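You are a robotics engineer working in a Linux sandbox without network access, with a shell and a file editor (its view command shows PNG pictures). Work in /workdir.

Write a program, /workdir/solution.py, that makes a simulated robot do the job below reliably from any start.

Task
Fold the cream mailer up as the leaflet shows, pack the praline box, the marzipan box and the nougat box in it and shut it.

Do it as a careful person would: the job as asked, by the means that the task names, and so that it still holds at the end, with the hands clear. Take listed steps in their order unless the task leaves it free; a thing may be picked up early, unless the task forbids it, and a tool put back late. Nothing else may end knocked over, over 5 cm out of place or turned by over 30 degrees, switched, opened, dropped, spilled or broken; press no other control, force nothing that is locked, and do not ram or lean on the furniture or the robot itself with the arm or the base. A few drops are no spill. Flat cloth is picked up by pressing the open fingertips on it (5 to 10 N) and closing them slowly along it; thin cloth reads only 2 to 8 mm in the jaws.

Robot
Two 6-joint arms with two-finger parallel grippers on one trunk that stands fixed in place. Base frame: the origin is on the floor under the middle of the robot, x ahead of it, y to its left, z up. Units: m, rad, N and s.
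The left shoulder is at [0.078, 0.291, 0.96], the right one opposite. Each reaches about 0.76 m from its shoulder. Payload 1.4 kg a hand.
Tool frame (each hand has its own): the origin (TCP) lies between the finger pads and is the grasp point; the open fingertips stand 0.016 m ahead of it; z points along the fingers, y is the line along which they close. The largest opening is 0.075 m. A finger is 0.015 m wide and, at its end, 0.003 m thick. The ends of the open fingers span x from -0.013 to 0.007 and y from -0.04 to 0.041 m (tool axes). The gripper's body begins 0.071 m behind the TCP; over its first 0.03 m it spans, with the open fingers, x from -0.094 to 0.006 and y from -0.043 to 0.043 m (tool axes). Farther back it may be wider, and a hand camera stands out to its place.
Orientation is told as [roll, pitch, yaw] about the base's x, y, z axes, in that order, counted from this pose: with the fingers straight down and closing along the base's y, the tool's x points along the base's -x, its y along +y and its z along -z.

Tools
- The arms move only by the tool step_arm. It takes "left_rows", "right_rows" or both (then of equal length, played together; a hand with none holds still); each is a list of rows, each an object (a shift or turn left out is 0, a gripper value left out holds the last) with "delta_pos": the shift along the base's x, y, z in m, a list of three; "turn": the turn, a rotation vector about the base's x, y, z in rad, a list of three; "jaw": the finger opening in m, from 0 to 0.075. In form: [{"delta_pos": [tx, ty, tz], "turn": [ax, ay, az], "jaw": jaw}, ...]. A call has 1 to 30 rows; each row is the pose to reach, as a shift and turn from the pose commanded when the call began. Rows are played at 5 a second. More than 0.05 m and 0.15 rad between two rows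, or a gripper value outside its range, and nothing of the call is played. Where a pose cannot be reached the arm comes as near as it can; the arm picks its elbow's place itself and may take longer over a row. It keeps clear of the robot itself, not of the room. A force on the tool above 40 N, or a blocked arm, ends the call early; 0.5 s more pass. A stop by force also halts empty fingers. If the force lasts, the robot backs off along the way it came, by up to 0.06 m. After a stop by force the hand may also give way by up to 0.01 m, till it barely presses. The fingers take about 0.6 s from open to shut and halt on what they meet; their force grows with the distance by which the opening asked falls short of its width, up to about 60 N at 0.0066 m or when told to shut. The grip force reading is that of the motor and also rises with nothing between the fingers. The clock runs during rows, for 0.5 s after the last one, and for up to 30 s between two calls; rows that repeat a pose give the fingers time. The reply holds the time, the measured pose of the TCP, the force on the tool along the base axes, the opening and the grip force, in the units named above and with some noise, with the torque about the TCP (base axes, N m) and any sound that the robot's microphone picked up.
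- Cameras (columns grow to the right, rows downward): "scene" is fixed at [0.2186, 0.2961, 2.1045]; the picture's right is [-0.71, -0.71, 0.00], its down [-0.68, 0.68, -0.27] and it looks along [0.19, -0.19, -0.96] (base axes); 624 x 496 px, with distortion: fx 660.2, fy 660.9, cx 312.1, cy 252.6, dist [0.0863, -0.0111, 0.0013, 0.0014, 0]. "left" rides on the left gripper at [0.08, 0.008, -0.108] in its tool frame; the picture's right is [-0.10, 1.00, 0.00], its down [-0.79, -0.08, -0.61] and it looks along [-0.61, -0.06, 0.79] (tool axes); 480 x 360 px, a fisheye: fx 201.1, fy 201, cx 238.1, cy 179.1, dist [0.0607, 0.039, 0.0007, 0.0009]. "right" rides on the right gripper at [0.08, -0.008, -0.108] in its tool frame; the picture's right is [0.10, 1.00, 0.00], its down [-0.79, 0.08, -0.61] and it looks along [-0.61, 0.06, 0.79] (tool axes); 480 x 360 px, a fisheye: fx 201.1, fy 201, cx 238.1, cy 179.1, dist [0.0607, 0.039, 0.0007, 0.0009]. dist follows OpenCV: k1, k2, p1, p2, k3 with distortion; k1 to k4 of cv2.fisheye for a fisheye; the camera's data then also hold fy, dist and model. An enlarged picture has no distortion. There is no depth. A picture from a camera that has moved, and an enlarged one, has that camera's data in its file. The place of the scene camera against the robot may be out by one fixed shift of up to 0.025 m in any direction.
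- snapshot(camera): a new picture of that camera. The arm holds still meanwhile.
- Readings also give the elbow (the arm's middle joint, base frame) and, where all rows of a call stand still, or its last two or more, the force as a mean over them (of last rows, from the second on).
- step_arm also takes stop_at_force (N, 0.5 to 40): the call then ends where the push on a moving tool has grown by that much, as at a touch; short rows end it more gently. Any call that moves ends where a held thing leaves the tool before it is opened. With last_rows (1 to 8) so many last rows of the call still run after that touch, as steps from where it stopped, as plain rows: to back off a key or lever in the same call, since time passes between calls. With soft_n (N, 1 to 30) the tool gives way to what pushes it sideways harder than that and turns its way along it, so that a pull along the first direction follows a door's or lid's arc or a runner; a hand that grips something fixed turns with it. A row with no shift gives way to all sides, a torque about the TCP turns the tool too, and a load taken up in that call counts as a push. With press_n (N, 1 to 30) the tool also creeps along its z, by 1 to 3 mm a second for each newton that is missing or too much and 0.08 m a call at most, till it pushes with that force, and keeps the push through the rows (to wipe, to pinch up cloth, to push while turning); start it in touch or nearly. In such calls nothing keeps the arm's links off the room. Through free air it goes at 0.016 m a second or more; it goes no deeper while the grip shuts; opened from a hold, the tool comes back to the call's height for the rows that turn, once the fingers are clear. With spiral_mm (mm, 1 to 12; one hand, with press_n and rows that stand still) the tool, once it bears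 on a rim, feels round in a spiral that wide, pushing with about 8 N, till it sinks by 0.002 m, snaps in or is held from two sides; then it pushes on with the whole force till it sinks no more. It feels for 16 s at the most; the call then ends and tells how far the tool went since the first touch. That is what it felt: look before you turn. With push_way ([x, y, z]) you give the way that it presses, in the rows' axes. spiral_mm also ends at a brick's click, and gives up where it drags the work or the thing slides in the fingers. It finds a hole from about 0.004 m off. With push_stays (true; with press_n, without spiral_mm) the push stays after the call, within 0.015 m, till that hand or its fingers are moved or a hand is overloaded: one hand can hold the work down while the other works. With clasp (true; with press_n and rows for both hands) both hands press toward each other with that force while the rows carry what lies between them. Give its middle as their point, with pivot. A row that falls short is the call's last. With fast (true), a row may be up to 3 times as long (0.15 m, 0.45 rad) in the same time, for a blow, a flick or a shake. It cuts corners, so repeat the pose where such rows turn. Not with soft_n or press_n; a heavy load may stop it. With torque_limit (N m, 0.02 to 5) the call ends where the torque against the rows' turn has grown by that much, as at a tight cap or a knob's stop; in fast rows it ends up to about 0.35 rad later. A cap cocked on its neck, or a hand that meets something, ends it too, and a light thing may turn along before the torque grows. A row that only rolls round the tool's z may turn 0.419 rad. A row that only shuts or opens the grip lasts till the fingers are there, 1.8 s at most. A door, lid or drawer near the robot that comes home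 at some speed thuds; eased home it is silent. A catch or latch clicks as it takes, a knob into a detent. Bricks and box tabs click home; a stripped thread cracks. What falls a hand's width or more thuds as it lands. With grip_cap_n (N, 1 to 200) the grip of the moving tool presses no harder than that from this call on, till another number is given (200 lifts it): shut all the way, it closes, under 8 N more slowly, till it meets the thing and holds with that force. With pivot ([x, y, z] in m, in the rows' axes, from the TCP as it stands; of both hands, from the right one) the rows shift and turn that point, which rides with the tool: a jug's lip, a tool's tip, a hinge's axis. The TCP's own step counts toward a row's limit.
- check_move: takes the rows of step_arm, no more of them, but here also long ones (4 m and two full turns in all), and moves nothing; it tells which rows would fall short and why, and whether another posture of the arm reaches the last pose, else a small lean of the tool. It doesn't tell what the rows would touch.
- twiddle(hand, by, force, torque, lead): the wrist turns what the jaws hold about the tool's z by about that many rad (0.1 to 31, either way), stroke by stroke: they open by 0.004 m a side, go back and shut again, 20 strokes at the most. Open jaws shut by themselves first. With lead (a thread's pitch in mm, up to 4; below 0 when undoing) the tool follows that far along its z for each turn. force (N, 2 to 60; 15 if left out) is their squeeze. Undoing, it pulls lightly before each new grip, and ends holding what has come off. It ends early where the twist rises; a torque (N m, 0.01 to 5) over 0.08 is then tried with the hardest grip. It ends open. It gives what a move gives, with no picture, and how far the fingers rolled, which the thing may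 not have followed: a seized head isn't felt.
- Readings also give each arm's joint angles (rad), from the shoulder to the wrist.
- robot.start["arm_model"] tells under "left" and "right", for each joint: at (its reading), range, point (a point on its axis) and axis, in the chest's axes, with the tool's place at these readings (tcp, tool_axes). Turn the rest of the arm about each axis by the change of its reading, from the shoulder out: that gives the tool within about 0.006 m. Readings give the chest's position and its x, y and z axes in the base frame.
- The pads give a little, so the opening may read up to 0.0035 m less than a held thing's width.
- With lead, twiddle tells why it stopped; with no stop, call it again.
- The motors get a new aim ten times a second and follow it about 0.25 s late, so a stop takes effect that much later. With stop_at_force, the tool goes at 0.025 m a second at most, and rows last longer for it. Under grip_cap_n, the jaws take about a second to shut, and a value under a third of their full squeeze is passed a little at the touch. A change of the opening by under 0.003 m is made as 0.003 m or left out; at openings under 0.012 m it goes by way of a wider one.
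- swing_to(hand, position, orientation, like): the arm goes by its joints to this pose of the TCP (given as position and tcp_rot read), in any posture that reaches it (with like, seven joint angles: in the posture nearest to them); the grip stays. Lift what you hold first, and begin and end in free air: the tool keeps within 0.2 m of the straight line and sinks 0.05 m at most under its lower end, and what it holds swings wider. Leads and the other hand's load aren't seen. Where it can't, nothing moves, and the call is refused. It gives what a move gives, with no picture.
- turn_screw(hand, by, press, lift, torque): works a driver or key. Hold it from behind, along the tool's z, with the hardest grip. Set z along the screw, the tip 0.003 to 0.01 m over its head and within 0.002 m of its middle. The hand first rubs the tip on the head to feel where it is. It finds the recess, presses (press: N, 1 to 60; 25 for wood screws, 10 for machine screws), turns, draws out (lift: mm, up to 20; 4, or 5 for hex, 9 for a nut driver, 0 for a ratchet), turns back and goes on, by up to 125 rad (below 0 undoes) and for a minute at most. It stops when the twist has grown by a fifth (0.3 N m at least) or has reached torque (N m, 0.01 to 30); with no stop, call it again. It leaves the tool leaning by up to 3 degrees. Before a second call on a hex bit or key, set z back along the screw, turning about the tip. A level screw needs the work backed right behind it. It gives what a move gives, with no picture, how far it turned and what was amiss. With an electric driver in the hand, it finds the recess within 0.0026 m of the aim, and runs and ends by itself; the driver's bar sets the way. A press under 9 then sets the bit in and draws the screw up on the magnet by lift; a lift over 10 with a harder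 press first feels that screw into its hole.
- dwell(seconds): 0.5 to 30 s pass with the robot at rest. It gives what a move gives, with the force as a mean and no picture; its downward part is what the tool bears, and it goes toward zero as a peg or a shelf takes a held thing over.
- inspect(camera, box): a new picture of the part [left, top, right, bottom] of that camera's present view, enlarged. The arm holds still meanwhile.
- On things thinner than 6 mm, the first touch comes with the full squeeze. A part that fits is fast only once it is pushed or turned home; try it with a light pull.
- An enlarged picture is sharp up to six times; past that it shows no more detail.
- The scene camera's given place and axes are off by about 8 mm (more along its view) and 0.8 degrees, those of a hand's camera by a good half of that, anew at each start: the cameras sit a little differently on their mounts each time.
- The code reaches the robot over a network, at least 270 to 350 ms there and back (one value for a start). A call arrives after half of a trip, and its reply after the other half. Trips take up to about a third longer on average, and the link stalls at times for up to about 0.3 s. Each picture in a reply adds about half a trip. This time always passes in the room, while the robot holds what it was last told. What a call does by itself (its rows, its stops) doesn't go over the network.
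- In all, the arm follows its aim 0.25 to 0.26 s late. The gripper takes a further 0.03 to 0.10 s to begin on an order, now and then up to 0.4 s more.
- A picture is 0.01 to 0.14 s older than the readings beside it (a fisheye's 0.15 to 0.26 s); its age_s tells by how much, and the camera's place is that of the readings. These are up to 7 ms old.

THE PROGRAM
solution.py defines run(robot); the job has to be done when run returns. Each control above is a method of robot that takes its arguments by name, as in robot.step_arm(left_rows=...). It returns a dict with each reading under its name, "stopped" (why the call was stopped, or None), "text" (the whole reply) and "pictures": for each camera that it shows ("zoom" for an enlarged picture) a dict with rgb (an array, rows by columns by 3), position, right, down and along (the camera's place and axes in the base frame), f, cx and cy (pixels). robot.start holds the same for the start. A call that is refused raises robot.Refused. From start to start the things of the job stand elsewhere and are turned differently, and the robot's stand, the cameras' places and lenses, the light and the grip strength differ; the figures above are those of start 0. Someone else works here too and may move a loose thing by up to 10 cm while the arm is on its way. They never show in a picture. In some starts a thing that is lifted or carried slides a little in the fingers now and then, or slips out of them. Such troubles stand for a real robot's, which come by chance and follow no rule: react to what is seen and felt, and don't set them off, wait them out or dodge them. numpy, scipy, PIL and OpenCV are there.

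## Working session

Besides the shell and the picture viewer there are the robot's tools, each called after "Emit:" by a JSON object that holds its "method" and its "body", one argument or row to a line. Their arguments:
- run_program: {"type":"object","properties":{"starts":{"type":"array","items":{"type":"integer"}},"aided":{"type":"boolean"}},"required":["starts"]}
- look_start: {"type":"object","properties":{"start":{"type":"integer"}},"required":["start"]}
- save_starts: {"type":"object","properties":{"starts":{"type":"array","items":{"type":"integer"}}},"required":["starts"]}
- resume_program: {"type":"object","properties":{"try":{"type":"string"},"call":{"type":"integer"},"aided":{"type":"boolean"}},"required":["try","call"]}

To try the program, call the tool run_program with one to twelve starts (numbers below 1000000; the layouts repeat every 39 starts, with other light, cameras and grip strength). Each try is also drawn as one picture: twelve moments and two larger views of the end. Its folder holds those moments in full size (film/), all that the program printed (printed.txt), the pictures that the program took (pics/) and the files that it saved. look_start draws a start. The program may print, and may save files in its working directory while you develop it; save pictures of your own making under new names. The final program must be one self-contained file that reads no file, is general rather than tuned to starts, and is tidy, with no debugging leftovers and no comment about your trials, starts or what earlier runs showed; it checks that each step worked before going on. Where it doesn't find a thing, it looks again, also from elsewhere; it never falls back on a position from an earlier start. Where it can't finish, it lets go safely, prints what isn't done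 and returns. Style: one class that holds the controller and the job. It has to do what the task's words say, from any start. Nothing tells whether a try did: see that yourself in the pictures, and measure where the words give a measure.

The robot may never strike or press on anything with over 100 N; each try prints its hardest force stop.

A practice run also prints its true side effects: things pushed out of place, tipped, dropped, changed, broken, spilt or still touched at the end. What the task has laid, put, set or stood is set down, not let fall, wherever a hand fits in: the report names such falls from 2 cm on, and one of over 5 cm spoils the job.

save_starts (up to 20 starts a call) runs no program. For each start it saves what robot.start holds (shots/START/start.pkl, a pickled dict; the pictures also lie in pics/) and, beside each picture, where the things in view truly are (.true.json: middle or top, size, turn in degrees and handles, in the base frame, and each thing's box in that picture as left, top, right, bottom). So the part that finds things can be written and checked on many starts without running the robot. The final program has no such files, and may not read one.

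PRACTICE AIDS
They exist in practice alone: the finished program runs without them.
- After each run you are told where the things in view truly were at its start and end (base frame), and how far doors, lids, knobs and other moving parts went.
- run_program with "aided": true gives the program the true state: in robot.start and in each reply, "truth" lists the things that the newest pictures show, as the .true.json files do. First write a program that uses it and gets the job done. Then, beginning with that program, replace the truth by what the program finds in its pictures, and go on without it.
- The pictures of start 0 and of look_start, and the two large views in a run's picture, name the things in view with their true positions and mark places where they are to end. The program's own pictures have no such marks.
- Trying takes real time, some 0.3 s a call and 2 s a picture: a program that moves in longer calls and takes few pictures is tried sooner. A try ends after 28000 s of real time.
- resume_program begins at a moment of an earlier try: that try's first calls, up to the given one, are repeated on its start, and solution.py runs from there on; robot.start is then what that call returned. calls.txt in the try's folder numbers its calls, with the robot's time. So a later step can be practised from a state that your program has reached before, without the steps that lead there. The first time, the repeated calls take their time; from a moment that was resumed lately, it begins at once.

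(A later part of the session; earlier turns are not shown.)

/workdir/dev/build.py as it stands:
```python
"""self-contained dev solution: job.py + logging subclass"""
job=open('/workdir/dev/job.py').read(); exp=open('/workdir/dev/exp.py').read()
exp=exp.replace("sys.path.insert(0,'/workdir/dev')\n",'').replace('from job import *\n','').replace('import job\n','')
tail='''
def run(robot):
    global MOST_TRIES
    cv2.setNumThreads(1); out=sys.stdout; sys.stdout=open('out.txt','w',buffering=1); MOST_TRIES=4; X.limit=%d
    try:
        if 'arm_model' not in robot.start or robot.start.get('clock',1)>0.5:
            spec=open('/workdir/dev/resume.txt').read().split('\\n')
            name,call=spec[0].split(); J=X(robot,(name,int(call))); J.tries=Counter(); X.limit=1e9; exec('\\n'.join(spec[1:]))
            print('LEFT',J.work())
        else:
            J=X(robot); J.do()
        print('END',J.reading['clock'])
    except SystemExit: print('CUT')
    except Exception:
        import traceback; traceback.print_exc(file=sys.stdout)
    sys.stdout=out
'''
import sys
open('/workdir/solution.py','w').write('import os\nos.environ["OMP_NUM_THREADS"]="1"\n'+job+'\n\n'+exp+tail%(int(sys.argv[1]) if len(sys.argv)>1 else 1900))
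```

```bash
cd /workdir; export OMP_NUM_THREADS=1; sleep 20; tail -3 /tmp/out/19.txt; cp dev/job.py dev/job_ctx20a.py; python3 dev/build.py; python3 -c "import ast;ast.parse(open('solution.py').read())"
```

```text
== 19 shutting the lid sim 903 cpu 60 at 395,110,-90
shut left (-12, 90, -20) (50, 178) 34,-0,94 47,-87,-17
LEFT: None sim 991 cpu 61
```

Emit:
{"method": "run_program", "body": {
  "starts": [0,3,5,7,9,12,15,19,24,28,33,37],
  "aided": true
}}

```text
start 0: the program ran to its end; ended at 879 s after 258 calls; force stops 0; side effects: none; picture: runs/069_start0/film.png
truly, at the start (base frame, m): cream mailer middle [0.488, 0.235, 0.721], turned -97.0 degrees; praline box middle [0.468, -0.24, 0.739], turned 34.0 degrees; cream mailer inside top [0.492, 0.234, 0.723], turned -97.0 degrees; marzipan box middle [0.532, -0.196, 0.738], turned 34.0 degrees; nougat box middle [0.597, -0.153, 0.738], turned 34.0 degrees; cream mailer right front ear middle [0.391, 0.138, 0.721], turned to -0.0 degrees (shut 90.0, open 0.0); cream mailer front wall middle [0.404, 0.246, 0.721], turned to 0.0 degrees (shut 90.0, open 0.0); cream mailer right outer wall middle [0.473, 0.116, 0.721], turned to -0.0 degrees (shut 90.0, open 0.0); cream mailer right wall top middle [0.468, 0.081, 0.721], turned to 0.0 degrees (shut 90.0, open 0.0); cream mailer right inner wall middle [0.464, 0.047, 0.721], turned to 0.0 degrees (shut 90.0, open 0.0); cream mailer left front ear middle [0.419, 0.353, 0.721], turned to -0.0 degrees (shut 90.0, open 0.0); cream mailer right back ear middle [0.558, 0.116, 0.721], turned to 0.0 degrees (shut 90.0, open 0.0); cream mailer left outer wall middle [0.504, 0.354, 0.721], turned to -0.0 degrees (shut 90.0, open 0.0);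 cream mailer back wall middle [0.573, 0.224, 0.721], turned to -0.0 degrees (shut 90.0, open 0.0); cream mailer left wall top middle [0.508, 0.388, 0.721], turned to 0.0 degrees (shut 90.0, open 0.0); treats board middle [0.532, -0.196, 0.725], turned 34.0 degrees
truly, at the end (base frame, m): cream mailer middle [0.408, 0.118, 0.721], turned -93.0 degrees; praline box middle [0.468, -0.24, 0.739], turned 34.0 degrees; cream mailer inside top [0.412, 0.118, 0.723], turned -93.0 degrees; marzipan box middle [0.532, -0.196, 0.738], turned 34.0 degrees; nougat box middle [0.597, -0.153, 0.738], turned 34.0 degrees; cream mailer left front ear middle [0.346, 0.231, 0.748], turned to 0.5 degrees (shut 90.0, open 0.0); cream mailer left lid wing middle [0.51, 0.213, 0.825], turned to -1.0 degrees (shut 90.0, open 0.0); cream mailer left outer wall middle [0.414, 0.238, 0.722], turned to 0.3 degrees (shut 90.0, open 0.0); cream mailer left wall top middle [0.416, 0.273, 0.722], turned to 1.1 degrees (shut 90.0, open 0.0); cream mailer left inner wall middle [0.418, 0.307, 0.723], turned to 1.2 degrees (shut 90.0, open 0.0); cream mailer right inner wall middle [0.402, 0.015, 0.789], turned to 72.5 degrees (shut 90.0, open 0.0); cream mailer front wall middle [0.339, 0.122, 0.749], turned to 61.7 degrees (shut 90.0, open 0.0); cream mailer right lid wing middle [0.496, 0.013, 0.827], turned to 5.1 degrees (shut 90.0, open 0.0); cream mailer left back ear middle [0.485, 0.22, 0.749], turned to -31.4 degrees (shut 90.0, open 0.0); cream mailer right wall top middle [0.4, -0.012, 0.772], turned to 33.0 degrees (shut 90.0, open 0.0); cream mailer lid middle [0.504, 0.113, 0.826], turned to -27.4 degrees (shut 90.0, open 0.0)
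truly, parts that move: cream mailer right front ear turns from 90 (shut) to 0 (open) degrees: -0 at the start, -0 to 157.5 on the way, 87 at the end; cream mailer front wall turns from 90 (shut) to 0 (open) degrees: 0 at the start, 0 to 111.2 on the way, 61.7 at the end; cream mailer right outer wall turns from 90 (shut) to 0 (open) degrees: -0 at the start, -1.9 to 90.5 on the way, 51.9 at the end; cream mailer right wall top turns from 90 (shut) to 0 (open) degrees: 0 at the start, -0.1 to 60.7 on the way, 33 at the end; cream mailer right inner wall turns from 90 (shut) to 0 (open) degrees: 0 at the start, 0 to 124.4 on the way, 72.5 at the end; cream mailer left front ear turns from 90 (shut) to 0 (open) degrees: -0 at the start, -0 to 1.1 on the way, 0.5 at the end; cream mailer right back ear turns from 90 (shut) to 0 (open) degrees: 0 at the start, -68.2 to 101.2 on the way, 79.3 at the end; cream mailer left outer wall turns from 90 (shut) to 0 (open) degrees: -0 at the start, -0 to 4 on the way, 0.3 at the end

start 3: the program ran to its end; ended at 990 s after 312 calls; force stops 0; side effects: none; picture: runs/069_start3/film.png
truly, at the start (base frame, m): cream mailer middle [0.276, 0.195, 0.721], turned -80.0 degrees; praline box middle [0.364, -0.24, 0.739], turned 131.0 degrees; cream mailer inside top [0.28, 0.196, 0.723], turned -80.0 degrees; marzipan box middle [0.313, -0.181, 0.738], turned 131.0 degrees; nougat box middle [0.261, -0.122, 0.738], turned 131.0 degrees; treats board middle [0.313, -0.181, 0.725], turned 131.0 degrees; cream mailer back wall middle [0.361, 0.211, 0.721], turned to -0.0 degrees (shut 90.0, open 0.0); cream mailer right back ear middle [0.379, 0.103, 0.721], turned to 0.0 degrees (shut 90.0, open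 0.0); cream mailer right lid wing middle [0.461, 0.127, 0.721], turned to 0.0 degrees (shut 90.0, open 0.0); cream mailer lid middle [0.443, 0.226, 0.721], turned to -0.0 degrees (shut 90.0, open 0.0); cream mailer right outer wall middle [0.298, 0.077, 0.721], turned to -0.0 degrees (shut 90.0, open 0.0); cream mailer right wall top middle [0.304, 0.043, 0.721], turned to 0.0 degrees (shut 90.0, open 0.0); cream mailer left back ear middle [0.34, 0.317, 0.721], turned to 0.0 degrees (shut 90.0, open 0.0); cream mailer right inner wall middle [0.31, 0.009, 0.721], turned to 0.0 degrees (shut 90.0, open 0.0); cream mailer front wall middle [0.193, 0.18, 0.721], turned to 0.0 degrees (shut 90.0, open 0.0); cream mailer right front ear middle [0.213, 0.073, 0.721], turned to -0.0 degrees (shut 90.0, open 0.0)
truly, at the end (base frame, m): cream mailer middle [0.397, 0.155, 0.721], turned -94.0 degrees; praline box middle [0.364, -0.24, 0.739], turned 131.0 degrees; cream mailer inside top [0.401, 0.155, 0.723], turned -94.0 degrees; marzipan box middle [0.313, -0.181, 0.738], turned 131.0 degrees; nougat box middle [0.261, -0.122, 0.738], turned 131.0 degrees; cream mailer left front ear middle [0.34, 0.269, 0.749], turned to 1.3 degrees (shut 90.0, open 0.0); cream mailer left lid wing middle [0.494, 0.248, 0.83], turned to 0.0 degrees (shut 90.0, open 0.0); cream mailer left outer wall middle [0.406, 0.275, 0.722], turned to 0.3 degrees (shut 90.0, open 0.0); cream mailer left wall top middle [0.409, 0.31, 0.722], turned to 1.1 degrees (shut 90.0, open 0.0); cream mailer right lid wing middle [0.475, 0.049, 0.832], turned to 11.2 degrees (shut 90.0, open 0.0); cream mailer front wall middle [0.331, 0.16, 0.75], turned to 65.9 degrees (shut 90.0, open 0.0); cream mailer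 left inner wall middle [0.412, 0.344, 0.723], turned to 0.5 degrees (shut 90.0, open 0.0); cream mailer left back ear middle [0.468, 0.259, 0.751], turned to -9.2 degrees (shut 90.0, open 0.0); cream mailer right inner wall middle [0.39, 0.057, 0.788], turned to 72.2 degrees (shut 90.0, open 0.0); cream mailer right wall top middle [0.388, 0.028, 0.774], turned to 36.4 degrees (shut 90.0, open 0.0); cream mailer lid middle [0.486, 0.149, 0.83], turned to -18.3 degrees (shut 90.0, open 0.0)
truly, parts that move: cream mailer back wall turns from 90 (shut) to 0 (open) degrees: -0 at the start, -0 to 144 on the way, 80.4 at the end; cream mailer right back ear turns from 90 (shut) to 0 (open) degrees: 0 at the start, -21.2 to 152.3 on the way, 83 at the end; cream mailer right lid wing turns from 90 (shut) to 0 (open) degrees: 0 at the start, -14.2 to 93 on the way, 11.2 at the end; cream mailer lid turns from 90 (shut) to 0 (open) degrees: -0 at the start, -41.5 to 6.8 on the way, -18.3 at the end; cream mailer right outer wall turns from 90 (shut) to 0 (open) degrees: -0 at the start, -0 to 90.4 on the way, 56.9 at the end; cream mailer right wall top turns from 90 (shut) to 0 (open) degrees: 0 at the start, 0 to 64.1 on the way, 36.4 at the end; cream mailer left back ear turns from 90 (shut) to 0 (open) degrees: 0 at the start, -9.4 to 0.1 on the way, -9.2 at the end; cream mailer right inner wall turns from 90 (shut) to 0 (open) degrees: 0 at the start, 0 to 120.7 on the way, 72.2 at the end

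start 5: the program ran to its end; ended at 1620 s after 570 calls; force stops 4, the hardest at 50 N; side effects: praline box was let fall 2 cm into its place; picture: runs/069_start5/film.png
truly, at the start (base frame, m): cream mailer middle [0.335, 0.194, 0.721], turned 140.0 degrees; praline box middle [0.362, -0.311, 0.739], turned 115.0 degrees; cream mailer inside top [0.333, 0.191, 0.723], turned 140.0 degrees; marzipan box middle [0.329, -0.24, 0.738], turned 115.0 degrees; nougat box middle [0.297, -0.169, 0.738], turned 115.0 degrees; treats board middle [0.329, -0.24, 0.725], turned 115.0 degrees; cream mailer back wall middle [0.28, 0.128, 0.721], turned to -0.0 degrees (shut 90.0, open 0.0); cream mailer left back ear middle [0.364, 0.059, 0.721], turned to 0.0 degrees (shut 90.0, open 0.0); cream mailer lid middle [0.226, 0.064, 0.721], turned to -0.0 degrees (shut 90.0, open 0.0); cream mailer left outer wall middle [0.427, 0.116, 0.721], turned to -0.0 degrees (shut 90.0, open 0.0); cream mailer left lid wing middle [0.303, -0.001, 0.721], turned to 0.0 degrees (shut 90.0, open 0.0); cream mailer left wall top middle [0.454, 0.094, 0.721], turned to 0.0 degrees (shut 90.0, open 0.0); cream mailer right back ear middle [0.198, 0.199, 0.721], turned to 0.0 degrees (shut 90.0, open 0.0); cream mailer front wall middle [0.39, 0.259, 0.721], turned to 0.0 degrees (shut 90.0, open 0.0); cream mailer right lid wing middle [0.149, 0.129, 0.721], turned to -0.0 degrees (shut 90.0, open 0.0); cream mailer left inner wall middle [0.48, 0.072, 0.721], turned to 0.0 degrees (shut 90.0, open 0.0)
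truly, at the end (base frame, m): cream mailer right wall top middle [0.396, 0.022, 0.785], turned to 81.2 degrees (shut 90.0, open 0.0); cream mailer left wall top middle [0.403, 0.193, 0.785], turned to 82.7 degrees (shut 90.0, open 0.0); cream mailer left lid wing middle [0.403, 0.184, 0.759], turned to 90.3 degrees (shut 90.0, open 0.0); cream mailer right outer wall middle [0.396, 0.019, 0.753], turned to 89.6 degrees (shut 90.0, open 0.0); cream mailer left outer wall middle [0.403, 0.196, 0.753], turned to 89.6 degrees (shut 90.0, open 0.0); cream mailer right lid wing middle [0.398, 0.034, 0.759], turned to 98.4 degrees (shut 90.0, open 0.0); cream mailer right inner wall middle [0.396, 0.026, 0.755], turned to 98.1 degrees (shut 90.0, open 0.0); cream mailer left inner wall middle [0.402, 0.189, 0.754], turned to 96.6 degrees (shut 90.0, open 0.0); cream mailer lid middle [0.4, 0.107, 0.782], turned to 91.3 degrees (shut 90.0, open 0.0); cream mailer front wall middle [0.345, 0.11, 0.753], turned to 89.2 degrees (shut 90.0, open 0.0); treats board middle [0.331, -0.238, 0.725], turned 115.0 degrees
truly, parts that move: cream mailer back wall turns from 90 (shut) to 0 (open) degrees: -0 at the start, -0 to 158.9 on the way, 91.2 at the end; cream mailer left back ear turns from 90 (shut) to 0 (open) degrees: 0 at the start, -71.4 to 156.8 on the way, 89.5 at the end; cream mailer lid turns from 90 (shut) to 0 (open) degrees: -0 at the start, -57.4 to 91.4 on the way, 91.3 at the end; cream mailer left outer wall turns from 90 (shut) to 0 (open) degrees: -0 at the start, -0 to 90.4 on the way, 89.6 at the end; cream mailer left lid wing turns from 90 (shut) to 0 (open) degrees: 0 at the start, -1.1 to 168.2 on the way, 90.3 at the end; cream mailer left wall top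 turns from 90 (shut) to 0 (open) degrees: 0 at the start, -0.1 to 98.2 on the way, 82.7 at the end; cream mailer right back ear turns from 90 (shut) to 0 (open) degrees: 0 at the start, -71.4 to 165.3 on the way, 89.5 at the end; cream mailer front wall turns from 90 (shut) to 0 (open) degrees: 0 at the start, 0 to 112.1 on the way, 89.2 at the end

start 7: the program ran to its end; ended at 1288 s after 422 calls; force stops 0; side effects: none; picture: runs/069_start7/film.png
truly, at the start (base frame, m): cream mailer middle [0.475, 0.051, 0.721], turned 22.0 degrees; praline box middle [0.534, -0.207, 0.739], turned -146.0 degrees; cream mailer inside top [0.473, 0.055, 0.723], turned 22.0 degrees; marzipan box middle [0.469, -0.25, 0.738], turned -146.0 degrees; nougat box middle [0.404, -0.293, 0.738], turned -146.0 degrees; treats board middle [0.469, -0.25, 0.725], turned -146.0 degrees; cream mailer left front ear middle [0.406, -0.068, 0.721], turned to -0.0 degrees (shut 90.0, open 0.0); cream mailer left back ear middle [0.342, 0.088, 0.721], turned to 0.0 degrees (shut 90.0, open 0.0); cream mailer left inner wall middle [0.3, -0.021, 0.721], turned to -0.0 degrees (shut 90.0, open 0.0); cream mailer left wall top middle [0.331, -0.008, 0.721], turned to -0.0 degrees (shut 90.0, open 0.0); cream mailer left lid wing middle [0.317, 0.17, 0.721], turned to 0.0 degrees (shut 90.0, open 0.0); cream mailer left outer wall middle [0.364, 0.006, 0.721], turned to -0.0 degrees (shut 90.0, open 0.0); cream mailer front wall middle [0.507, -0.027, 0.721], turned to 0.0 degrees (shut 90.0, open 0.0); cream mailer back wall middle [0.442, 0.131, 0.721], turned to -0.0 degrees (shut 90.0, open 0.0); cream mailer lid middle [0.41, 0.208, 0.721], turned to -0.0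 degrees (shut 90.0, open 0.0); cream mailer tuck flap middle [0.379, 0.282, 0.721], turned to -0.0 degrees (shut 90.0, open 0.0)
truly, at the end (base frame, m): cream mailer left wall top middle [0.384, 0.19, 0.785], turned to 81.7 degrees (shut 90.0, open 0.0); cream mailer right wall top middle [0.389, 0.02, 0.785], turned to 82.8 degrees (shut 90.0, open 0.0); cream mailer left lid wing middle [0.385, 0.182, 0.759], turned to 90.1 degrees (shut 90.0, open 0.0); cream mailer left outer wall middle [0.384, 0.194, 0.753], turned to 89.6 degrees (shut 90.0, open 0.0); cream mailer left inner wall middle [0.384, 0.187, 0.755], turned to 97.6 degrees (shut 90.0, open 0.0); cream mailer right lid wing middle [0.39, 0.028, 0.759], turned to 89.1 degrees (shut 90.0, open 0.0); cream mailer right outer wall middle [0.389, 0.017, 0.753], turned to 89.6 degrees (shut 90.0, open 0.0); cream mailer right inner wall middle [0.389, 0.024, 0.754], turned to 96.5 degrees (shut 90.0, open 0.0); cream mailer lid middle [0.387, 0.105, 0.782], turned to 91.3 degrees (shut 90.0, open 0.0); cream mailer front wall middle [0.332, 0.104, 0.753], turned to 89.2 degrees (shut 90.0, open 0.0); cream mailer back wall middle [0.44, 0.107, 0.753], turned to 91.2 degrees (shut 90.0, open 0.0); treats board middle [0.47, -0.25, 0.725], turned -146.0 degrees
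truly, parts that move: cream mailer left front ear turns from 90 (shut) to 0 (open) degrees: -0 at the start, -0 to 156.7 on the way, 89.5 at the end; cream mailer left back ear turns from 90 (shut) to 0 (open) degrees: 0 at the start, -70.4 to 158.2 on the way, 89.5 at the end; cream mailer left inner wall turns from 90 (shut) to 0 (open) degrees: -0 at the start, -0 to 103.8 on the way, 97.6 at the end; cream mailer left wall top turns from 90 (shut) to 0 (open) degrees: -0 at the start, -0.1 to 98.2 on the way, 81.7 at the end; cream mailer left lid wing turns from 90 (shut) to 0 (open) degrees: 0 at the start, -1.1 to 166.5 on the way, 90.1 at the end; cream mailer left outer wall turns from 90 (shut) to 0 (open) degrees: -0 at the start, -0 to 90.4 on the way, 89.6 at the end; cream mailer front wall turns from 90 (shut) to 0 (open) degrees: 0 at the start, 0 to 111.1 on the way, 89.2 at the end; cream mailer back wall turns from 90 (shut) to 0 (open) degrees: -0 at the start, -0 to 158.6 on the way, 91.2 at the end

start 9: the program ran to its end; ended at 947 s after 282 calls; force stops 0; side effects: none; picture: runs/069_start9/film.png
truly, at the start (base frame, m): cream mailer middle [0.355, 0.099, 0.721], turned -40.0 degrees; praline box middle [0.411, -0.346, 0.739], turned 133.0 degrees; cream mailer inside top [0.357, 0.102, 0.723], turned -40.0 degrees; marzipan box middle [0.358, -0.289, 0.738], turned 133.0 degrees; nougat box middle [0.305, -0.232, 0.738], turned 133.0 degrees; cream mailer front wall middle [0.3, 0.034, 0.721], turned to 0.0 degrees (shut 90.0, open 0.0); cream mailer left front ear middle [0.217, 0.105, 0.721], turned to -0.0 degrees (shut 90.0, open 0.0); cream mailer right front ear middle [0.383, -0.036, 0.721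], turned to -0.0 degrees (shut 90.0, open 0.0); treats board middle [0.358, -0.289, 0.725], turned 133.0 degrees; cream mailer left outer wall middle [0.263, 0.177, 0.721], turned to -0.0 degrees (shut 90.0, open 0.0); cream mailer right outer wall middle [0.446, 0.021, 0.721], turned to -0.0 degrees (shut 90.0, open 0.0); cream mailer left wall top middle [0.237, 0.199, 0.721], turned to 0.0 degrees (shut 90.0, open 0.0); cream mailer back wall middle [0.41, 0.164, 0.721], turned to -0.0 degrees (shut 90.0, open 0.0); cream mailer right wall top middle [0.473, -0.001, 0.721], turned to 0.0 degrees (shut 90.0, open 0.0); cream mailer left inner wall middle [0.211, 0.221, 0.721], turned to 0.0 degrees (shut 90.0, open 0.0); cream mailer left back ear middle [0.326, 0.233, 0.721], turned to 0.0 degrees (shut 90.0, open 0.0)
truly, at the end (base frame, m): cream mailer middle [0.376, 0.113, 0.721], turned -92.0 degrees; praline box middle [0.411, -0.346, 0.739], turned 133.0 degrees; cream mailer inside top [0.38, 0.113, 0.723], turned -92.0 degrees; marzipan box middle [0.358, -0.289, 0.738], turned 133.0 degrees; nougat box middle [0.305, -0.232, 0.738], turned 133.0 degrees; cream mailer left front ear middle [0.313, 0.224, 0.749], turned to 1.2 degrees (shut 90.0, open 0.0); cream mailer left lid wing middle [0.474, 0.211, 0.826], turned to 0.0 degrees (shut 90.0, open 0.0); cream mailer left outer wall middle [0.379, 0.233, 0.722], turned to 0.3 degrees (shut 90.0, open 0.0); cream mailer left wall top middle [0.38, 0.268, 0.722], turned to 1.1 degrees (shut 90.0, open 0.0); cream mailer left inner wall middle [0.381, 0.302, 0.723], turned to 0.2 degrees (shut 90.0, open 0.0); cream mailer right inner wall middle [0.373, 0.01, 0.789], turned to 71.5 degrees (shut 90.0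, open 0.0); cream mailer right lid wing middle [0.467, 0.011, 0.828], turned to 5.3 degrees (shut 90.0, open 0.0); cream mailer front wall middle [0.309, 0.115, 0.75], turned to 65.3 degrees (shut 90.0, open 0.0); cream mailer left back ear middle [0.45, 0.217, 0.749], turned to -30.9 degrees (shut 90.0, open 0.0); cream mailer right wall top middle [0.372, -0.018, 0.772], turned to 34.1 degrees (shut 90.0, open 0.0); cream mailer lid middle [0.471, 0.111, 0.826], turned to -26.1 degrees (shut 90.0, open 0.0)
truly, parts that move: cream mailer front wall turns from 90 (shut) to 0 (open) degrees: 0 at the start, 0 to 117 on the way, 65.3 at the end; cream mailer left front ear turns from 90 (shut) to 0 (open) degrees: -0 at the start, -0 to 2.3 on the way, 1.2 at the end; cream mailer right front ear turns from 90 (shut) to 0 (open) degrees: -0 at the start, -0 to 159.5 on the way, 88.3 at the end; cream mailer left outer wall turns from 90 (shut) to 0 (open) degrees: -0 at the start, -0 to 4.7 on the way, 0.3 at the end; cream mailer right outer wall turns from 90 (shut) to 0 (open) degrees: -0 at the start, -2 to 90.4 on the way, 56.2 at the end; cream mailer left wall top turns from 90 (shut) to 0 (open) degrees: 0 at the start, 0 to 5.6 on the way, 1.1 at the end; cream mailer back wall turns from 90 (shut) to 0 (open) degrees: -0 at the start, -0 to 158 on the way, 80.3 at the end; cream mailer right wall top turns from 90 (shut) to 0 (open) degrees: 0 at the start, 0 to 60.5 on the way, 34.1 at the end

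start 12: the program ran to its end; ended at 1451 s after 494 calls; force stops 0; side effects: none; picture: runs/069_start12/film.png
truly, at the start (base frame, m): cream mailer middle [0.421, 0.167, 0.721], turned -84.0 degrees; praline box middle [0.623, -0.085, 0.739], turned -102.0 degrees; cream mailer inside top [0.425, 0.168, 0.723], turned -84.0 degrees; marzipan box middle [0.607, -0.161, 0.738], turned -102.0 degrees; nougat box middle [0.59, -0.237, 0.738], turned -102.0 degrees; cream mailer front wall middle [0.336, 0.158, 0.721], turned to 0.0 degrees (shut 90.0, open 0.0); cream mailer right front ear middle [0.348, 0.05, 0.721], turned to -0.0 degrees (shut 90.0, open 0.0); cream mailer right outer wall middle [0.433, 0.048, 0.721], turned to -0.0 degrees (shut 90.0, open 0.0); cream mailer left front ear middle [0.326, 0.267, 0.721], turned to -0.0 degrees (shut 90.0, open 0.0); cream mailer right wall top middle [0.437, 0.013, 0.721], turned to 0.0 degrees (shut 90.0, open 0.0); cream mailer right inner wall middle [0.441, -0.021, 0.721], turned to 0.0 degrees (shut 90.0, open 0.0); cream mailer left outer wall middle [0.408, 0.287, 0.721], turned to -0.0 degrees (shut 90.0, open 0.0); cream mailer back wall middle [0.506, 0.176, 0.721], turned to -0.0 degrees (shut 90.0, open 0.0); cream mailer right back ear middle [0.516, 0.068, 0.721], turned to 0.0 degrees (shut 90.0, open 0.0); cream mailer left wall top middle [0.405, 0.321, 0.721], turned to 0.0 degrees (shut 90.0, open 0.0); cream mailer left back ear middle [0.493, 0.284, 0.721], turned to 0.0 degrees (shut 90.0, open 0.0)
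truly, at the end (base frame, m): cream mailer middle [0.405, 0.117, 0.721], turned -90.0 degrees; praline box middle [0.413, 0.165, 0.732], turned -88.0 degrees; cream mailer inside top [0.409, 0.117, 0.723], turned -90.0 degrees; marzipan box middle [0.41, 0.118, 0.731], turned -90.0 degrees; nougat box middle [0.412, 0.078, 0.731], turned -90.0 degrees; cream mailer right lid wing middle [0.461, 0.038, 0.842], turned to 85.6 degrees (shut 90.0, open 0.0); cream mailer left lid wing middle [0.462, 0.195, 0.842], turned to 89.1 degrees (shut 90.0, open 0.0); cream mailer right wall top middle [0.404, 0.032, 0.785], turned to 80.6 degrees (shut 90.0, open 0.0); cream mailer left wall top middle [0.405, 0.203, 0.785], turned to 81.9 degrees (shut 90.0, open 0.0); cream mailer tuck flap middle [0.49, 0.117, 0.901], turned to 59.9 degrees (shut 90.0, open 0.0); cream mailer right outer wall middle [0.404, 0.029, 0.753], turned to 89.6 degrees (shut 90.0, open 0.0); cream mailer right inner wall middle [0.404, 0.036, 0.755], turned to 98.7 degrees (shut 90.0, open 0.0); cream mailer left outer wall middle [0.405, 0.206, 0.753], turned to 89.6 degrees (shut 90.0, open 0.0); cream mailer left inner wall middle [0.405, 0.199, 0.754], turned to 97.4 degrees (shut 90.0, open 0.0); cream mailer lid middle [0.482, 0.117, 0.831], turned to -27.4 degrees (shut 90.0, open 0.0); cream mailer front wall middle [0.35, 0.118, 0.753], turned to 89.5 degrees (shut 90.0, open 0.0)
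truly, parts that move: cream mailer front wall turns from 90 (shut) to 0 (open) degrees: 0 at the start, 0 to 109.3 on the way, 89.5 at the end; cream mailer right front ear turns from 90 (shut) to 0 (open) degrees: -0 at the start, -0 to 157.3 on the way, 89.5 at the end; cream mailer right outer wall turns from 90 (shut) to 0 (open) degrees: -0 at the start, -0 to 90.4 on the way, 89.6 at the end; cream mailer left front ear turns from 90 (shut) to 0 (open) degrees: -0 at the start, -0 to 158.2 on the way, 89.5 at the end; cream mailer right wall top turns from 90 (shut) to 0 (open) degrees: 0 at the start, 0 to 97.9 on the way, 80.6 at the end; cream mailer right inner wall turns from 90 (shut) to 0 (open) degrees: 0 at the start, 0 to 110.9 on the way, 98.7 at the end; cream mailer left outer wall turns from 90 (shut) to 0 (open) degrees: -0 at the start, -0 to 90.4 on the way, 89.6 at the end; cream mailer back wall turns from 90 (shut) to 0 (open) degrees: -0 at the start, -0 to 156.7 on the way, 90.5 at the end

start 15: the program ran to its end; ended at 1491 s after 504 calls; force stops 0; side effects: none; picture: runs/069_start15/film.png
truly, at the start (base frame, m): cream mailer middle [0.381, 0.242, 0.721], turned -18.0 degrees; praline box middle [0.534, -0.048, 0.739], turned -138.0 degrees; cream mailer inside top [0.382, 0.246, 0.723], turned -18.0 degrees; marzipan box middle [0.476, -0.1, 0.738], turned -138.0 degrees; nougat box middle [0.418, -0.152, 0.738], turned -138.0 degrees; cream mailer left outer wall middle [0.267, 0.28, 0.721], turned to -0.0 degrees (shut 90.0, open 0.0); cream mailer left front ear middle [0.251, 0.196, 0.721], turned to -0.0 degrees (shut 90.0, open 0.0); cream mailer front wall middle [0.354, 0.161, 0.721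], turned to 0.0 degrees (shut 90.0, open 0.0); cream mailer left wall top middle [0.234, 0.29, 0.721], turned to -0.0 degrees (shut 90.0, open 0.0); cream mailer left back ear middle [0.304, 0.356, 0.721], turned to 0.0 degrees (shut 90.0, open 0.0); cream mailer back wall middle [0.407, 0.324, 0.721], turned to -0.0 degrees (shut 90.0, open 0.0); cream mailer left inner wall middle [0.201, 0.301, 0.721], turned to -0.0 degrees (shut 90.0, open 0.0); cream mailer right front ear middle [0.458, 0.129, 0.721], turned to -0.0 degrees (shut 90.0, open 0.0); cream mailer right outer wall middle [0.495, 0.205, 0.721], turned to -0.0 degrees (shut 90.0, open 0.0); cream mailer right back ear middle [0.51, 0.288, 0.721], turned to 0.0 degrees (shut 90.0, open 0.0); cream mailer left lid wing middle [0.338, 0.435, 0.721], turned to 0.0 degrees (shut 90.0, open 0.0)
truly, at the end (base frame, m): cream mailer middle [0.401, 0.112, 0.721], turned -90.0 degrees; praline box middle [0.405, 0.159, 0.732], turned 96.0 degrees; nougat box middle [0.405, 0.072, 0.731], turned -93.0 degrees; cream mailer right wall top middle [0.401, 0.027, 0.785], turned to 82.9 degrees (shut 90.0, open 0.0); cream mailer left wall top middle [0.402, 0.197, 0.785], turned to 82.2 degrees (shut 90.0, open 0.0); cream mailer right lid wing middle [0.399, 0.039, 0.768], turned to 99.6 degrees (shut 90.0, open 0.0); cream mailer left lid wing middle [0.399, 0.188, 0.768], turned to 92.8 degrees (shut 90.0, open 0.0); cream mailer right outer wall middle [0.401, 0.023, 0.753], turned to 89.6 degrees (shut 90.0, open 0.0); cream mailer left outer wall middle [0.402, 0.2, 0.753], turned to 89.6 degrees (shut 90.0, open 0.0); cream mailer left inner wall middle [0.402, 0.193, 0.754], turned to 97.0 degrees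 (shut 90.0, open 0.0); cream mailer lid middle [0.402, 0.112, 0.791], turned to 81.7 degrees (shut 90.0, open 0.0); cream mailer tuck flap middle [0.35, 0.112, 0.77], turned to 97.0 degrees (shut 90.0, open 0.0); cream mailer front wall middle [0.347, 0.112, 0.753], turned to 89.5 degrees (shut 90.0, open 0.0); treats board middle [0.476, -0.099, 0.725], turned -138.0 degrees; cream mailer back wall middle [0.455, 0.112, 0.753], turned to 91.1 degrees (shut 90.0, open 0.0); mailer leaflet middle [0.767, 0.301, 0.853], turned -89.0 degrees
truly, parts that move: cream mailer left outer wall turns from 90 (shut) to 0 (open) degrees: -0 at the start, -0 to 90.4 on the way, 89.6 at the end; cream mailer left front ear turns from 90 (shut) to 0 (open) degrees: -0 at the start, -0 to 156.4 on the way, 89.5 at the end; cream mailer front wall turns from 90 (shut) to 0 (open) degrees: 0 at the start, 0 to 111.4 on the way, 89.5 at the end; cream mailer left wall top turns from 90 (shut) to 0 (open) degrees: -0 at the start, -0.1 to 98.3 on the way, 82.2 at the end; cream mailer left back ear turns from 90 (shut) to 0 (open) degrees: 0 at the start, -38.2 to 157.6 on the way, 89.5 at the end; cream mailer back wall turns from 90 (shut) to 0 (open) degrees: -0 at the start, -0 to 157.7 on the way, 91.1 at the end; cream mailer left inner wall turns from 90 (shut) to 0 (open) degrees: -0 at the start, -0 to 102.4 on the way, 97 at the end; cream mailer right front ear turns from 90 (shut) to 0 (open) degrees: -0 at the start, -0 to 156.8 on the way, 89.5 at the end

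start 19: the program ran to its end; ended at 1016 s after 343 calls; force stops 0; side effects: none; picture: runs/069_start19/film.png
truly, at the start (base frame, m): cream mailer middle [0.438, 0.0, 0.721], turned -62.0 degrees; praline box middle [0.552, -0.409, 0.739], turned 108.0 degrees; cream mailer inside top [0.442, 0.002, 0.723], turned -62.0 degrees; marzipan box middle [0.528, -0.335, 0.738], turned 108.0 degrees; nougat box middle [0.503, -0.26, 0.738], turned 108.0 degrees; cream mailer left front ear middle [0.312, 0.056, 0.721], turned to -0.0 degrees (shut 90.0, open 0.0); cream mailer left outer wall middle [0.381, 0.106, 0.721], turned to -0.0 degrees (shut 90.0, open 0.0); cream mailer left wall top middle [0.365, 0.137, 0.721], turned to 0.0 degrees (shut 90.0, open 0.0); cream mailer front wall middle [0.363, -0.04, 0.721], turned to 0.0 degrees (shut 90.0, open 0.0); cream mailer left inner wall middle [0.348, 0.167, 0.721], turned to 0.0 degrees (shut 90.0, open 0.0); cream mailer left back ear middle [0.461, 0.136, 0.721], turned to 0.0 degrees (shut 90.0, open 0.0); cream mailer right front ear middle [0.416, -0.135, 0.721], turned to -0.0 degrees (shut 90.0, open 0.0); cream mailer back wall middle [0.514, 0.041, 0.721], turned to -0.0 degrees (shut 90.0, open 0.0); cream mailer right outer wall middle [0.495, -0.105, 0.721], turned to -0.0 degrees (shut 90.0, open 0.0); cream mailer left lid wing middle [0.54, 0.169, 0.721], turned to 0.0 degrees (shut 90.0, open 0.0); cream mailer right wall top middle [0.512, -0.136, 0.721], turned to 0.0 degrees (shut 90.0, open 0.0)
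truly, at the end (base frame, m): cream mailer middle [0.403, 0.103, 0.721], turned -91.0 degrees; praline box middle [0.552, -0.409, 0.739], turned 108.0 degrees; cream mailer inside top [0.407, 0.103, 0.723], turned -91.0 degrees; marzipan box middle [0.528, -0.335, 0.738], turned 108.0 degrees; nougat box middle [0.503, -0.26, 0.738], turned 108.0 degrees; cream mailer right lid wing middle [0.481, 0.002, 0.831], turned to 8.9 degrees (shut 90.0, open 0.0); cream mailer left lid wing middle [0.486, 0.202, 0.83], turned to 0.0 degrees (shut 90.0, open 0.0); cream mailer left wall top middle [0.404, 0.188, 0.785], turned to 81.5 degrees (shut 90.0, open 0.0); cream mailer right wall top middle [0.402, 0.017, 0.785], turned to 84.3 degrees (shut 90.0, open 0.0); cream mailer tuck flap middle [0.526, 0.101, 0.898], turned to 0.1 degrees (shut 90.0, open 0.0); cream mailer left outer wall middle [0.404, 0.191, 0.753], turned to 89.6 degrees (shut 90.0, open 0.0); cream mailer left inner wall middle [0.404, 0.184, 0.755], turned to 97.8 degrees (shut 90.0, open 0.0); cream mailer right outer wall middle [0.402, 0.014, 0.753], turned to 89.6 degrees (shut 90.0, open 0.0); cream mailer right inner wall middle [0.402, 0.021, 0.754], turned to 95.1 degrees (shut 90.0, open 0.0); cream mailer lid middle [0.485, 0.101, 0.829], turned to -30.2 degrees (shut 90.0, open 0.0); cream mailer front wall middle [0.349, 0.103, 0.753], turned to 89.0 degrees (shut 90.0, open 0.0)
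truly, parts that move: cream mailer left front ear turns from 90 (shut) to 0 (open) degrees: -0 at the start, -0 to 156.8 on the way, 89.5 at the end; cream mailer left outer wall turns from 90 (shut) to 0 (open) degrees: -0 at the start, -0 to 90.4 on the way, 89.6 at the end; cream mailer left wall top turns from 90 (shut) to 0 (open) degrees: 0 at the start, -0.1 to 98.2 on the way, 81.5 at the end; cream mailer front wall turns from 90 (shut) to 0 (open) degrees: 0 at the start, 0 to 117.4 on the way, 89 at the end; cream mailer left inner wall turns from 90 (shut) to 0 (open) degrees: 0 at the start, 0 to 108.7 on the way, 97.8 at the end; cream mailer left back ear turns from 90 (shut) to 0 (open) degrees: 0 at the start, -70.2 to 159.8 on the way, 89.5 at the end; cream mailer right front ear turns from 90 (shut) to 0 (open) degrees: -0 at the start, -0 to 160.5 on the way, 89.5 at the end; cream mailer back wall turns from 90 (shut) to 0 (open) degrees: -0 at the start, -0 to 158.5 on the way, 89.3 at the end

start 24: the program ran to its end; ended at 204 s after 83 calls; force stops 0; side effects: none; picture: runs/069_start24/film.png
truly, at the start (base frame, m): cream mailer middle [0.495, 0.314, 0.721], turned 42.0 degrees; praline box middle [0.555, -0.127, 0.739], turned -143.0 degrees; cream mailer inside top [0.492, 0.316, 0.723], turned 42.0 degrees; marzipan box middle [0.492, -0.174, 0.738], turned -143.0 degrees; nougat box middle [0.43, -0.22, 0.738], turned -143.0 degrees; cream mailer left inner wall middle [0.355, 0.186, 0.721], turned to 0.0 degrees (shut 90.0, open 0.0); cream mailer left wall top middle [0.38, 0.209, 0.721], turned to 0.0 degrees (shut 90.0, open 0.0); cream mailer left outer wall middle [0.406, 0.233, 0.721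], turned to -0.0 degrees (shut 90.0, open 0.0); cream mailer left back ear middle [0.357, 0.302, 0.721], turned to 0.0 degrees (shut 90.0, open 0.0); cream mailer left front ear middle [0.471, 0.178, 0.721], turned to -0.0 degrees (shut 90.0, open 0.0); cream mailer left lid wing middle [0.306, 0.371, 0.721], turned to 0.0 degrees (shut 90.0, open 0.0); cream mailer back wall middle [0.437, 0.377, 0.721], turned to -0.0 degrees (shut 90.0, open 0.0); cream mailer front wall middle [0.552, 0.251, 0.721], turned to 0.0 degrees (shut 90.0, open 0.0); cream mailer lid middle [0.38, 0.439, 0.721], turned to -0.0 degrees (shut 90.0, open 0.0); cream mailer tuck flap middle [0.326, 0.498, 0.721], turned to -0.0 degrees (shut 90.0, open 0.0); cream mailer right back ear middle [0.518, 0.449, 0.721], turned to 0.0 degrees (shut 90.0, open 0.0)
truly, at the end (base frame, m): cream mailer middle [0.48, 0.309, 0.722], turned 23.0 degrees; praline box middle [0.555, -0.127, 0.739], turned -143.0 degrees; cream mailer inside top [0.478, 0.312, 0.723], turned 23.0 degrees; marzipan box middle [0.492, -0.174, 0.738], turned -143.0 degrees; nougat box middle [0.43, -0.22, 0.738], turned -143.0 degrees; cream mailer tuck flap middle [0.382, 0.538, 0.722], turned to 0.1 degrees (shut 90.0, open 0.0); cream mailer left front ear middle [0.413, 0.189, 0.722], turned to 0.0 degrees (shut 90.0, open 0.0); cream mailer lid middle [0.414, 0.465, 0.722], turned to 0.0 degrees (shut 90.0, open 0.0); cream mailer left outer wall middle [0.369, 0.262, 0.722], turned to 0.0 degrees (shut 90.0, open 0.0); cream mailer left wall top middle [0.337, 0.248, 0.722], turned to -0.1 degrees (shut 90.0, open 0.0); cream mailer left lid wing middle [0.321, 0.426, 0.722], turned to 0.0 degrees (shut 90.0,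 open 0.0); cream mailer left inner wall middle [0.306, 0.235, 0.722], turned to 0.1 degrees (shut 90.0, open 0.0); cream mailer front wall middle [0.513, 0.23, 0.722], turned to 0.0 degrees (shut 90.0, open 0.0); cream mailer right lid wing middle [0.506, 0.504, 0.722], turned to 0.0 degrees (shut 90.0, open 0.0); cream mailer back wall middle [0.446, 0.388, 0.722], turned to -0.0 degrees (shut 90.0, open 0.0); cream mailer left back ear middle [0.347, 0.344, 0.722], turned to 0.0 degrees (shut 90.0, open 0.0)
truly, parts that move: cream mailer left inner wall turns from 90 (shut) to 0 (open) degrees: 0 at the start, 0 to 0.1 on the way, 0.1 at the end; cream mailer left wall top turns from 90 (shut) to 0 (open) degrees: 0 at the start, -0.1 to 0 on the way, -0.1 at the end; cream mailer left outer wall turns from 90 (shut) to 0 (open) degrees: -0 at the start, -0 to -0 on the way, 0 at the end; cream mailer left back ear turns from 90 (shut) to 0 (open) degrees: 0 at the start, 0 to 0 on the way, 0 at the end; cream mailer left front ear turns from 90 (shut) to 0 (open) degrees: -0 at the start, -0 to -0 on the way, 0 at the end; cream mailer left lid wing turns from 90 (shut) to 0 (open) degrees: 0 at the start, 0 to 0 on the way, 0 at the end; cream mailer back wall turns from 90 (shut) to 0 (open) degrees: -0 at the start, -0 to -0 on the way, -0 at the end; cream mailer front wall turns from 90 (shut) to 0 (open) degrees: 0 at the start, 0 to 0 on the way, 0 at the end

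start 28: the program ran to its end; ended at 924 s after 282 calls; force stops 0; side effects: none; picture: runs/069_start28/film.png
truly, at the start (base frame, m): cream mailer middle [0.397, 0.241, 0.721], turned -155.0 degrees; praline box middle [0.45, -0.134, 0.739], turned -177.0 degrees; cream mailer inside top [0.399, 0.237, 0.723], turned -155.0 degrees; marzipan box middle [0.372, -0.138, 0.738], turned -177.0 degrees; nougat box middle [0.294, -0.142, 0.738], turned -177.0 degrees; cream mailer right back ear middle [0.334, 0.119, 0.721], turned to 0.0 degrees (shut 90.0, open 0.0); cream mailer right outer wall middle [0.288, 0.19, 0.721], turned to -0.0 degrees (shut 90.0, open 0.0); cream mailer back wall middle [0.433, 0.163, 0.721], turned to -0.0 degrees (shut 90.0, open 0.0); cream mailer right wall top middle [0.257, 0.175, 0.721], turned to 0.0 degrees (shut 90.0, open 0.0); treats board middle [0.372, -0.138, 0.725], turned -177.0 degrees; cream mailer right inner wall middle [0.226, 0.161, 0.721], turned to 0.0 degrees (shut 90.0, open 0.0); cream mailer right front ear middle [0.263, 0.271, 0.721], turned to -0.0 degrees (shut 90.0, open 0.0); cream mailer right lid wing middle [0.378, 0.045, 0.721], turned to 0.0 degrees (shut 90.0, open 0.0); cream mailer front wall middle [0.361, 0.318, 0.721], turned to 0.0 degrees (shut 90.0, open 0.0); cream mailer lid middle [0.469, 0.087, 0.721], turned to -0.0 degrees (shut 90.0, open 0.0); cream mailer left back ear middle [0.531, 0.21, 0.721], turned to 0.0 degrees (shut 90.0, open 0.0)
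truly, at the end (base frame, m): cream mailer middle [0.398, 0.195, 0.721], turned -92.0 degrees; praline box middle [0.45, -0.134, 0.739], turned -177.0 degrees; cream mailer inside top [0.402, 0.195, 0.723], turned -92.0 degrees; marzipan box middle [0.372, -0.138, 0.738], turned -177.0 degrees; nougat box middle [0.294, -0.142, 0.738], turned -177.0 degrees; cream mailer left front ear middle [0.333, 0.306, 0.748], turned to 1.3 degrees (shut 90.0, open 0.0); cream mailer left lid wing middle [0.5, 0.292, 0.823], turned to -0.6 degrees (shut 90.0, open 0.0); cream mailer right lid wing middle [0.481, 0.099, 0.834], turned to 45.7 degrees (shut 90.0, open 0.0); cream mailer front wall middle [0.329, 0.198, 0.749], turned to 61.3 degrees (shut 90.0, open 0.0); cream mailer left outer wall middle [0.402, 0.315, 0.722], turned to 0.2 degrees (shut 90.0, open 0.0); cream mailer left wall top middle [0.403, 0.35, 0.722], turned to 1.1 degrees (shut 90.0, open 0.0); cream mailer right inner wall middle [0.394, 0.094, 0.786], turned to 71.9 degrees (shut 90.0, open 0.0); cream mailer left inner wall middle [0.404, 0.384, 0.723], turned to 0.4 degrees (shut 90.0, open 0.0); cream mailer right wall top middle [0.393, 0.065, 0.772], turned to 40.1 degrees (shut 90.0, open 0.0); cream mailer left back ear middle [0.473, 0.298, 0.749], turned to -33.7 degrees (shut 90.0, open 0.0); cream mailer lid middle [0.496, 0.192, 0.823], turned to -31.3 degrees (shut 90.0, open 0.0)
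truly, parts that move: cream mailer right back ear turns from 90 (shut) to 0 (open) degrees: 0 at the start, -67.4 to 102.3 on the way, 77.8 at the end; cream mailer right outer wall turns from 90 (shut) to 0 (open) degrees: -0 at the start, -0 to 90.4 on the way, 48.2 at the end; cream mailer back wall turns from 90 (shut) to 0 (open) degrees: -0 at the start, -0 to 157.7 on the way, 80.4 at the end; cream mailer right wall top turns from 90 (shut) to 0 (open) degrees: 0 at the start, 0 to 75.3 on the way, 40.1 at the end; cream mailer right inner wall turns from 90 (shut) to 0 (open) degrees: 0 at the start, 0 to 120.3 on the way, 71.9 at the end; cream mailer right front ear turns from 90 (shut) to 0 (open) degrees: -0 at the start, -0 to 156.9 on the way, 83.6 at the end; cream mailer right lid wing turns from 90 (shut) to 0 (open) degrees: 0 at the start, -18.4 to 94.1 on the way, 45.7 at the end; cream mailer front wall turns from 90 (shut) to 0 (open) degrees: 0 at the start, 0 to 110.5 on the way, 61.3 at the end

start 33: the program ran to its end; ended at 1527 s after 496 calls; force stops 0; side effects: praline box was let fall 2 cm into its place; picture: runs/069_start33/film.png
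truly, at the start (base frame, m): cream mailer middle [0.393, 0.125, 0.721], turned 39.0 degrees; praline box middle [0.46, -0.234, 0.739], turned -61.0 degrees; cream mailer inside top [0.391, 0.128, 0.723], turned 39.0 degrees; marzipan box middle [0.498, -0.302, 0.738], turned -61.0 degrees; nougat box middle [0.536, -0.37, 0.738], turned -61.0 degrees; cream mailer left outer wall middle [0.3, 0.049, 0.721], turned to -0.0 degrees (shut 90.0, open 0.0); cream mailer left wall top middle [0.273, 0.027, 0.721], turned to 0.0 degrees (shut 90.0, open 0.0); cream mailer left back ear middle [0.256, 0.122, 0.721], turned to 0.0 degrees (shut 90.0, open 0.0); cream mailer left front ear middle [0.362, -0.009, 0.721], turned to -0.0 degrees (shut 90.0, open 0.0); cream mailer left inner wall middle [0.247, 0.006, 0.721], turned to 0.0 degrees (shut 90.0, open 0.0); cream mailer back wall middle [0.339, 0.191, 0.721], turned to -0.0 degrees (shut 90.0, open 0.0); treats board middle [0.498, -0.302, 0.725], turned -61.0 degrees; cream mailer front wall middle [0.447, 0.059, 0.721], turned to 0.0 degrees (shut 90.0, open 0.0); cream mailer left lid wing middle [0.208, 0.193, 0.721], turned to 0.0 degrees (shut 90.0, open 0.0); cream mailer lid middle [0.286, 0.256, 0.721], turned to -0.0 degrees (shut 90.0, open 0.0); cream mailer right outer wall middle [0.486, 0.201, 0.721], turned to -0.0 degrees (shut 90.0, open 0.0)
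truly, at the end (base frame, m): cream mailer left wall top middle [0.394, 0.191, 0.785], turned to 82.1 degrees (shut 90.0, open 0.0); cream mailer right wall top middle [0.396, 0.021, 0.785], turned to 81.8 degrees (shut 90.0, open 0.0); cream mailer left outer wall middle [0.394, 0.194, 0.753], turned to 89.6 degrees (shut 90.0, open 0.0); cream mailer left lid wing middle [0.395, 0.18, 0.759], turned to 95.8 degrees (shut 90.0, open 0.0); cream mailer right outer wall middle [0.396, 0.017, 0.753], turned to 89.6 degrees (shut 90.0, open 0.0); cream mailer left inner wall middle [0.394, 0.187, 0.754], turned to 97.2 degrees (shut 90.0, open 0.0); cream mailer right inner wall middle [0.396, 0.024, 0.755], turned to 97.5 degrees (shut 90.0, open 0.0); cream mailer lid middle [0.395, 0.106, 0.782], turned to 91.5 degrees (shut 90.0, open 0.0); cream mailer front wall middle [0.34, 0.105, 0.753], turned to 89.3 degrees (shut 90.0, open 0.0); cream mailer tuck flap middle [0.343, 0.105, 0.752], turned to 88.1 degrees (shut 90.0, open 0.0); cream mailer back wall middle [0.448, 0.107, 0.753], turned to 91.1 degrees (shut 90.0, open 0.0); treats board middle [0.498, -0.302, 0.725], turned -61.0 degrees
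truly, parts that move: cream mailer left outer wall turns from 90 (shut) to 0 (open) degrees: -0 at the start, -0 to 90.4 on the way, 89.6 at the end; cream mailer left wall top turns from 90 (shut) to 0 (open) degrees: 0 at the start, 0 to 98.2 on the way, 82.1 at the end; cream mailer left back ear turns from 90 (shut) to 0 (open) degrees: 0 at the start, -39.8 to 159.3 on the way, 89.5 at the end; cream mailer left front ear turns from 90 (shut) to 0 (open) degrees: -0 at the start, -0 to 156.5 on the way, 89.5 at the end; cream mailer left inner wall turns from 90 (shut) to 0 (open) degrees: 0 at the start, 0 to 103.3 on the way, 97.2 at the end; cream mailer back wall turns from 90 (shut) to 0 (open) degrees: -0 at the start, -0 to 158.4 on the way, 91.1 at the end; cream mailer front wall turns from 90 (shut) to 0 (open) degrees: 0 at the start, 0 to 112.1 on the way, 89.3 at the end; cream mailer left lid wing turns from 90 (shut) to 0 (open) degrees: 0 at the start, -1.1 to 167.9 on the way, 95.8 at the end

start 37: the program ran to its end; ended at 1014 s after 334 calls; force stops 0; side effects: parcel goods was pushed out of place; picture: runs/069_start37/film.png
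truly, at the start (base frame, m): cream mailer middle [0.431, 0.091, 0.721], turned -72.0 degrees; praline box middle [0.344, -0.233, 0.739], turned -21.0 degrees; cream mailer inside top [0.435, 0.092, 0.723], turned -72.0 degrees; marzipan box middle [0.417, -0.261, 0.738], turned -21.0 degrees; nougat box middle [0.49, -0.289, 0.738], turned -21.0 degrees; treats board middle [0.417, -0.261, 0.725], turned -21.0 degrees; cream mailer front wall middle [0.35, 0.064, 0.721], turned to 0.0 degrees (shut 90.0, open 0.0); cream mailer right front ear middle [0.385, -0.039, 0.721], turned to -0.0 degrees (shut 90.0, open 0.0); cream mailer left front ear middle [0.318, 0.168, 0.721], turned to -0.0 degrees (shut 90.0, open 0.0); cream mailer right inner wall middle [0.49, -0.089, 0.721], turned to 0.0 degrees (shut 90.0, open 0.0); cream mailer right outer wall middle [0.468, -0.024, 0.721], turned to -0.0 degrees (shut 90.0, open 0.0); cream mailer right wall top middle [0.479, -0.057, 0.721], turned to 0.0 degrees (shut 90.0, open 0.0); cream mailer left outer wall middle [0.394, 0.205, 0.721], turned to -0.0 degrees (shut 90.0, open 0.0); cream mailer left wall top middle [0.383, 0.238, 0.721], turned to 0.0 degrees (shut 90.0, open 0.0); cream mailer back wall middle [0.513, 0.117, 0.721], turned to -0.0 degrees (shut 90.0, open 0.0); cream mailer left inner wall middle [0.373, 0.27, 0.721], turned to 0.0 degrees (shut 90.0, open 0.0)
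truly, at the end (base frame, m): cream mailer middle [0.39, 0.121, 0.721], turned -89.0 degrees; praline box middle [0.476, -0.23, 0.739], turned -22.0 degrees; cream mailer inside top [0.394, 0.121, 0.723], turned -89.0 degrees; marzipan box middle [0.509, -0.258, 0.738], turned -22.0 degrees; nougat box middle [0.542, -0.281, 0.738], turned -22.0 degrees; cream mailer right lid wing middle [0.469, 0.022, 0.832], turned to 8.8 degrees (shut 90.0, open 0.0); cream mailer left lid wing middle [0.469, 0.222, 0.83], turned to -1.0 degrees (shut 90.0, open 0.0); cream mailer left wall top middle [0.388, 0.206, 0.785], turned to 81.1 degrees (shut 90.0, open 0.0); cream mailer right wall top middle [0.391, 0.035, 0.785], turned to 81.2 degrees (shut 90.0, open 0.0); cream mailer tuck flap middle [0.511, 0.123, 0.899], turned to 0.0 degrees (shut 90.0, open 0.0); cream mailer left outer wall middle [0.388, 0.209, 0.753], turned to 89.6 degrees (shut 90.0, open 0.0); cream mailer left inner wall middle [0.388, 0.202, 0.755], turned to 98.2 degrees (shut 90.0, open 0.0); cream mailer right outer wall middle [0.391, 0.032, 0.753], turned to 89.6 degrees (shut 90.0, open 0.0); cream mailer right inner wall middle [0.391, 0.039, 0.755], turned to 98.1 degrees (shut 90.0, open 0.0); cream mailer lid middle [0.47, 0.122, 0.83], turned to -29.9 degrees (shut 90.0, open 0.0); cream mailer front wall middle [0.335, 0.12, 0.753], turned to 89.1 degrees (shut 90.0, open 0.0)
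truly, parts that move: cream mailer front wall turns from 90 (shut) to 0 (open) degrees: 0 at the start, 0 to 111.4 on the way, 89.1 at the end; cream mailer right front ear turns from 90 (shut) to 0 (open) degrees: -0 at the start, -0 to 159.3 on the way, 89.5 at the end; cream mailer left front ear turns from 90 (shut) to 0 (open) degrees: -0 at the start, -0 to 158.6 on the way, 89.5 at the end; cream mailer right inner wall turns from 90 (shut) to 0 (open) degrees: 0 at the start, 0 to 110.5 on the way, 98.1 at the end; cream mailer right outer wall turns from 90 (shut) to 0 (open) degrees: -0 at the start, -0 to 90.4 on the way, 89.6 at the end; cream mailer right wall top turns from 90 (shut) to 0 (open) degrees: 0 at the start, 0 to 98.8 on the way, 81.2 at the end; cream mailer left outer wall turns from 90 (shut) to 0 (open) degrees: -0 at the start, -0 to 90.4 on the way, 89.6 at the end; cream mailer left wall top turns from 90 (shut) to 0 (open) degrees: 0 at the start, -0.1 to 98.1 on the way, 81.1 at the end
```

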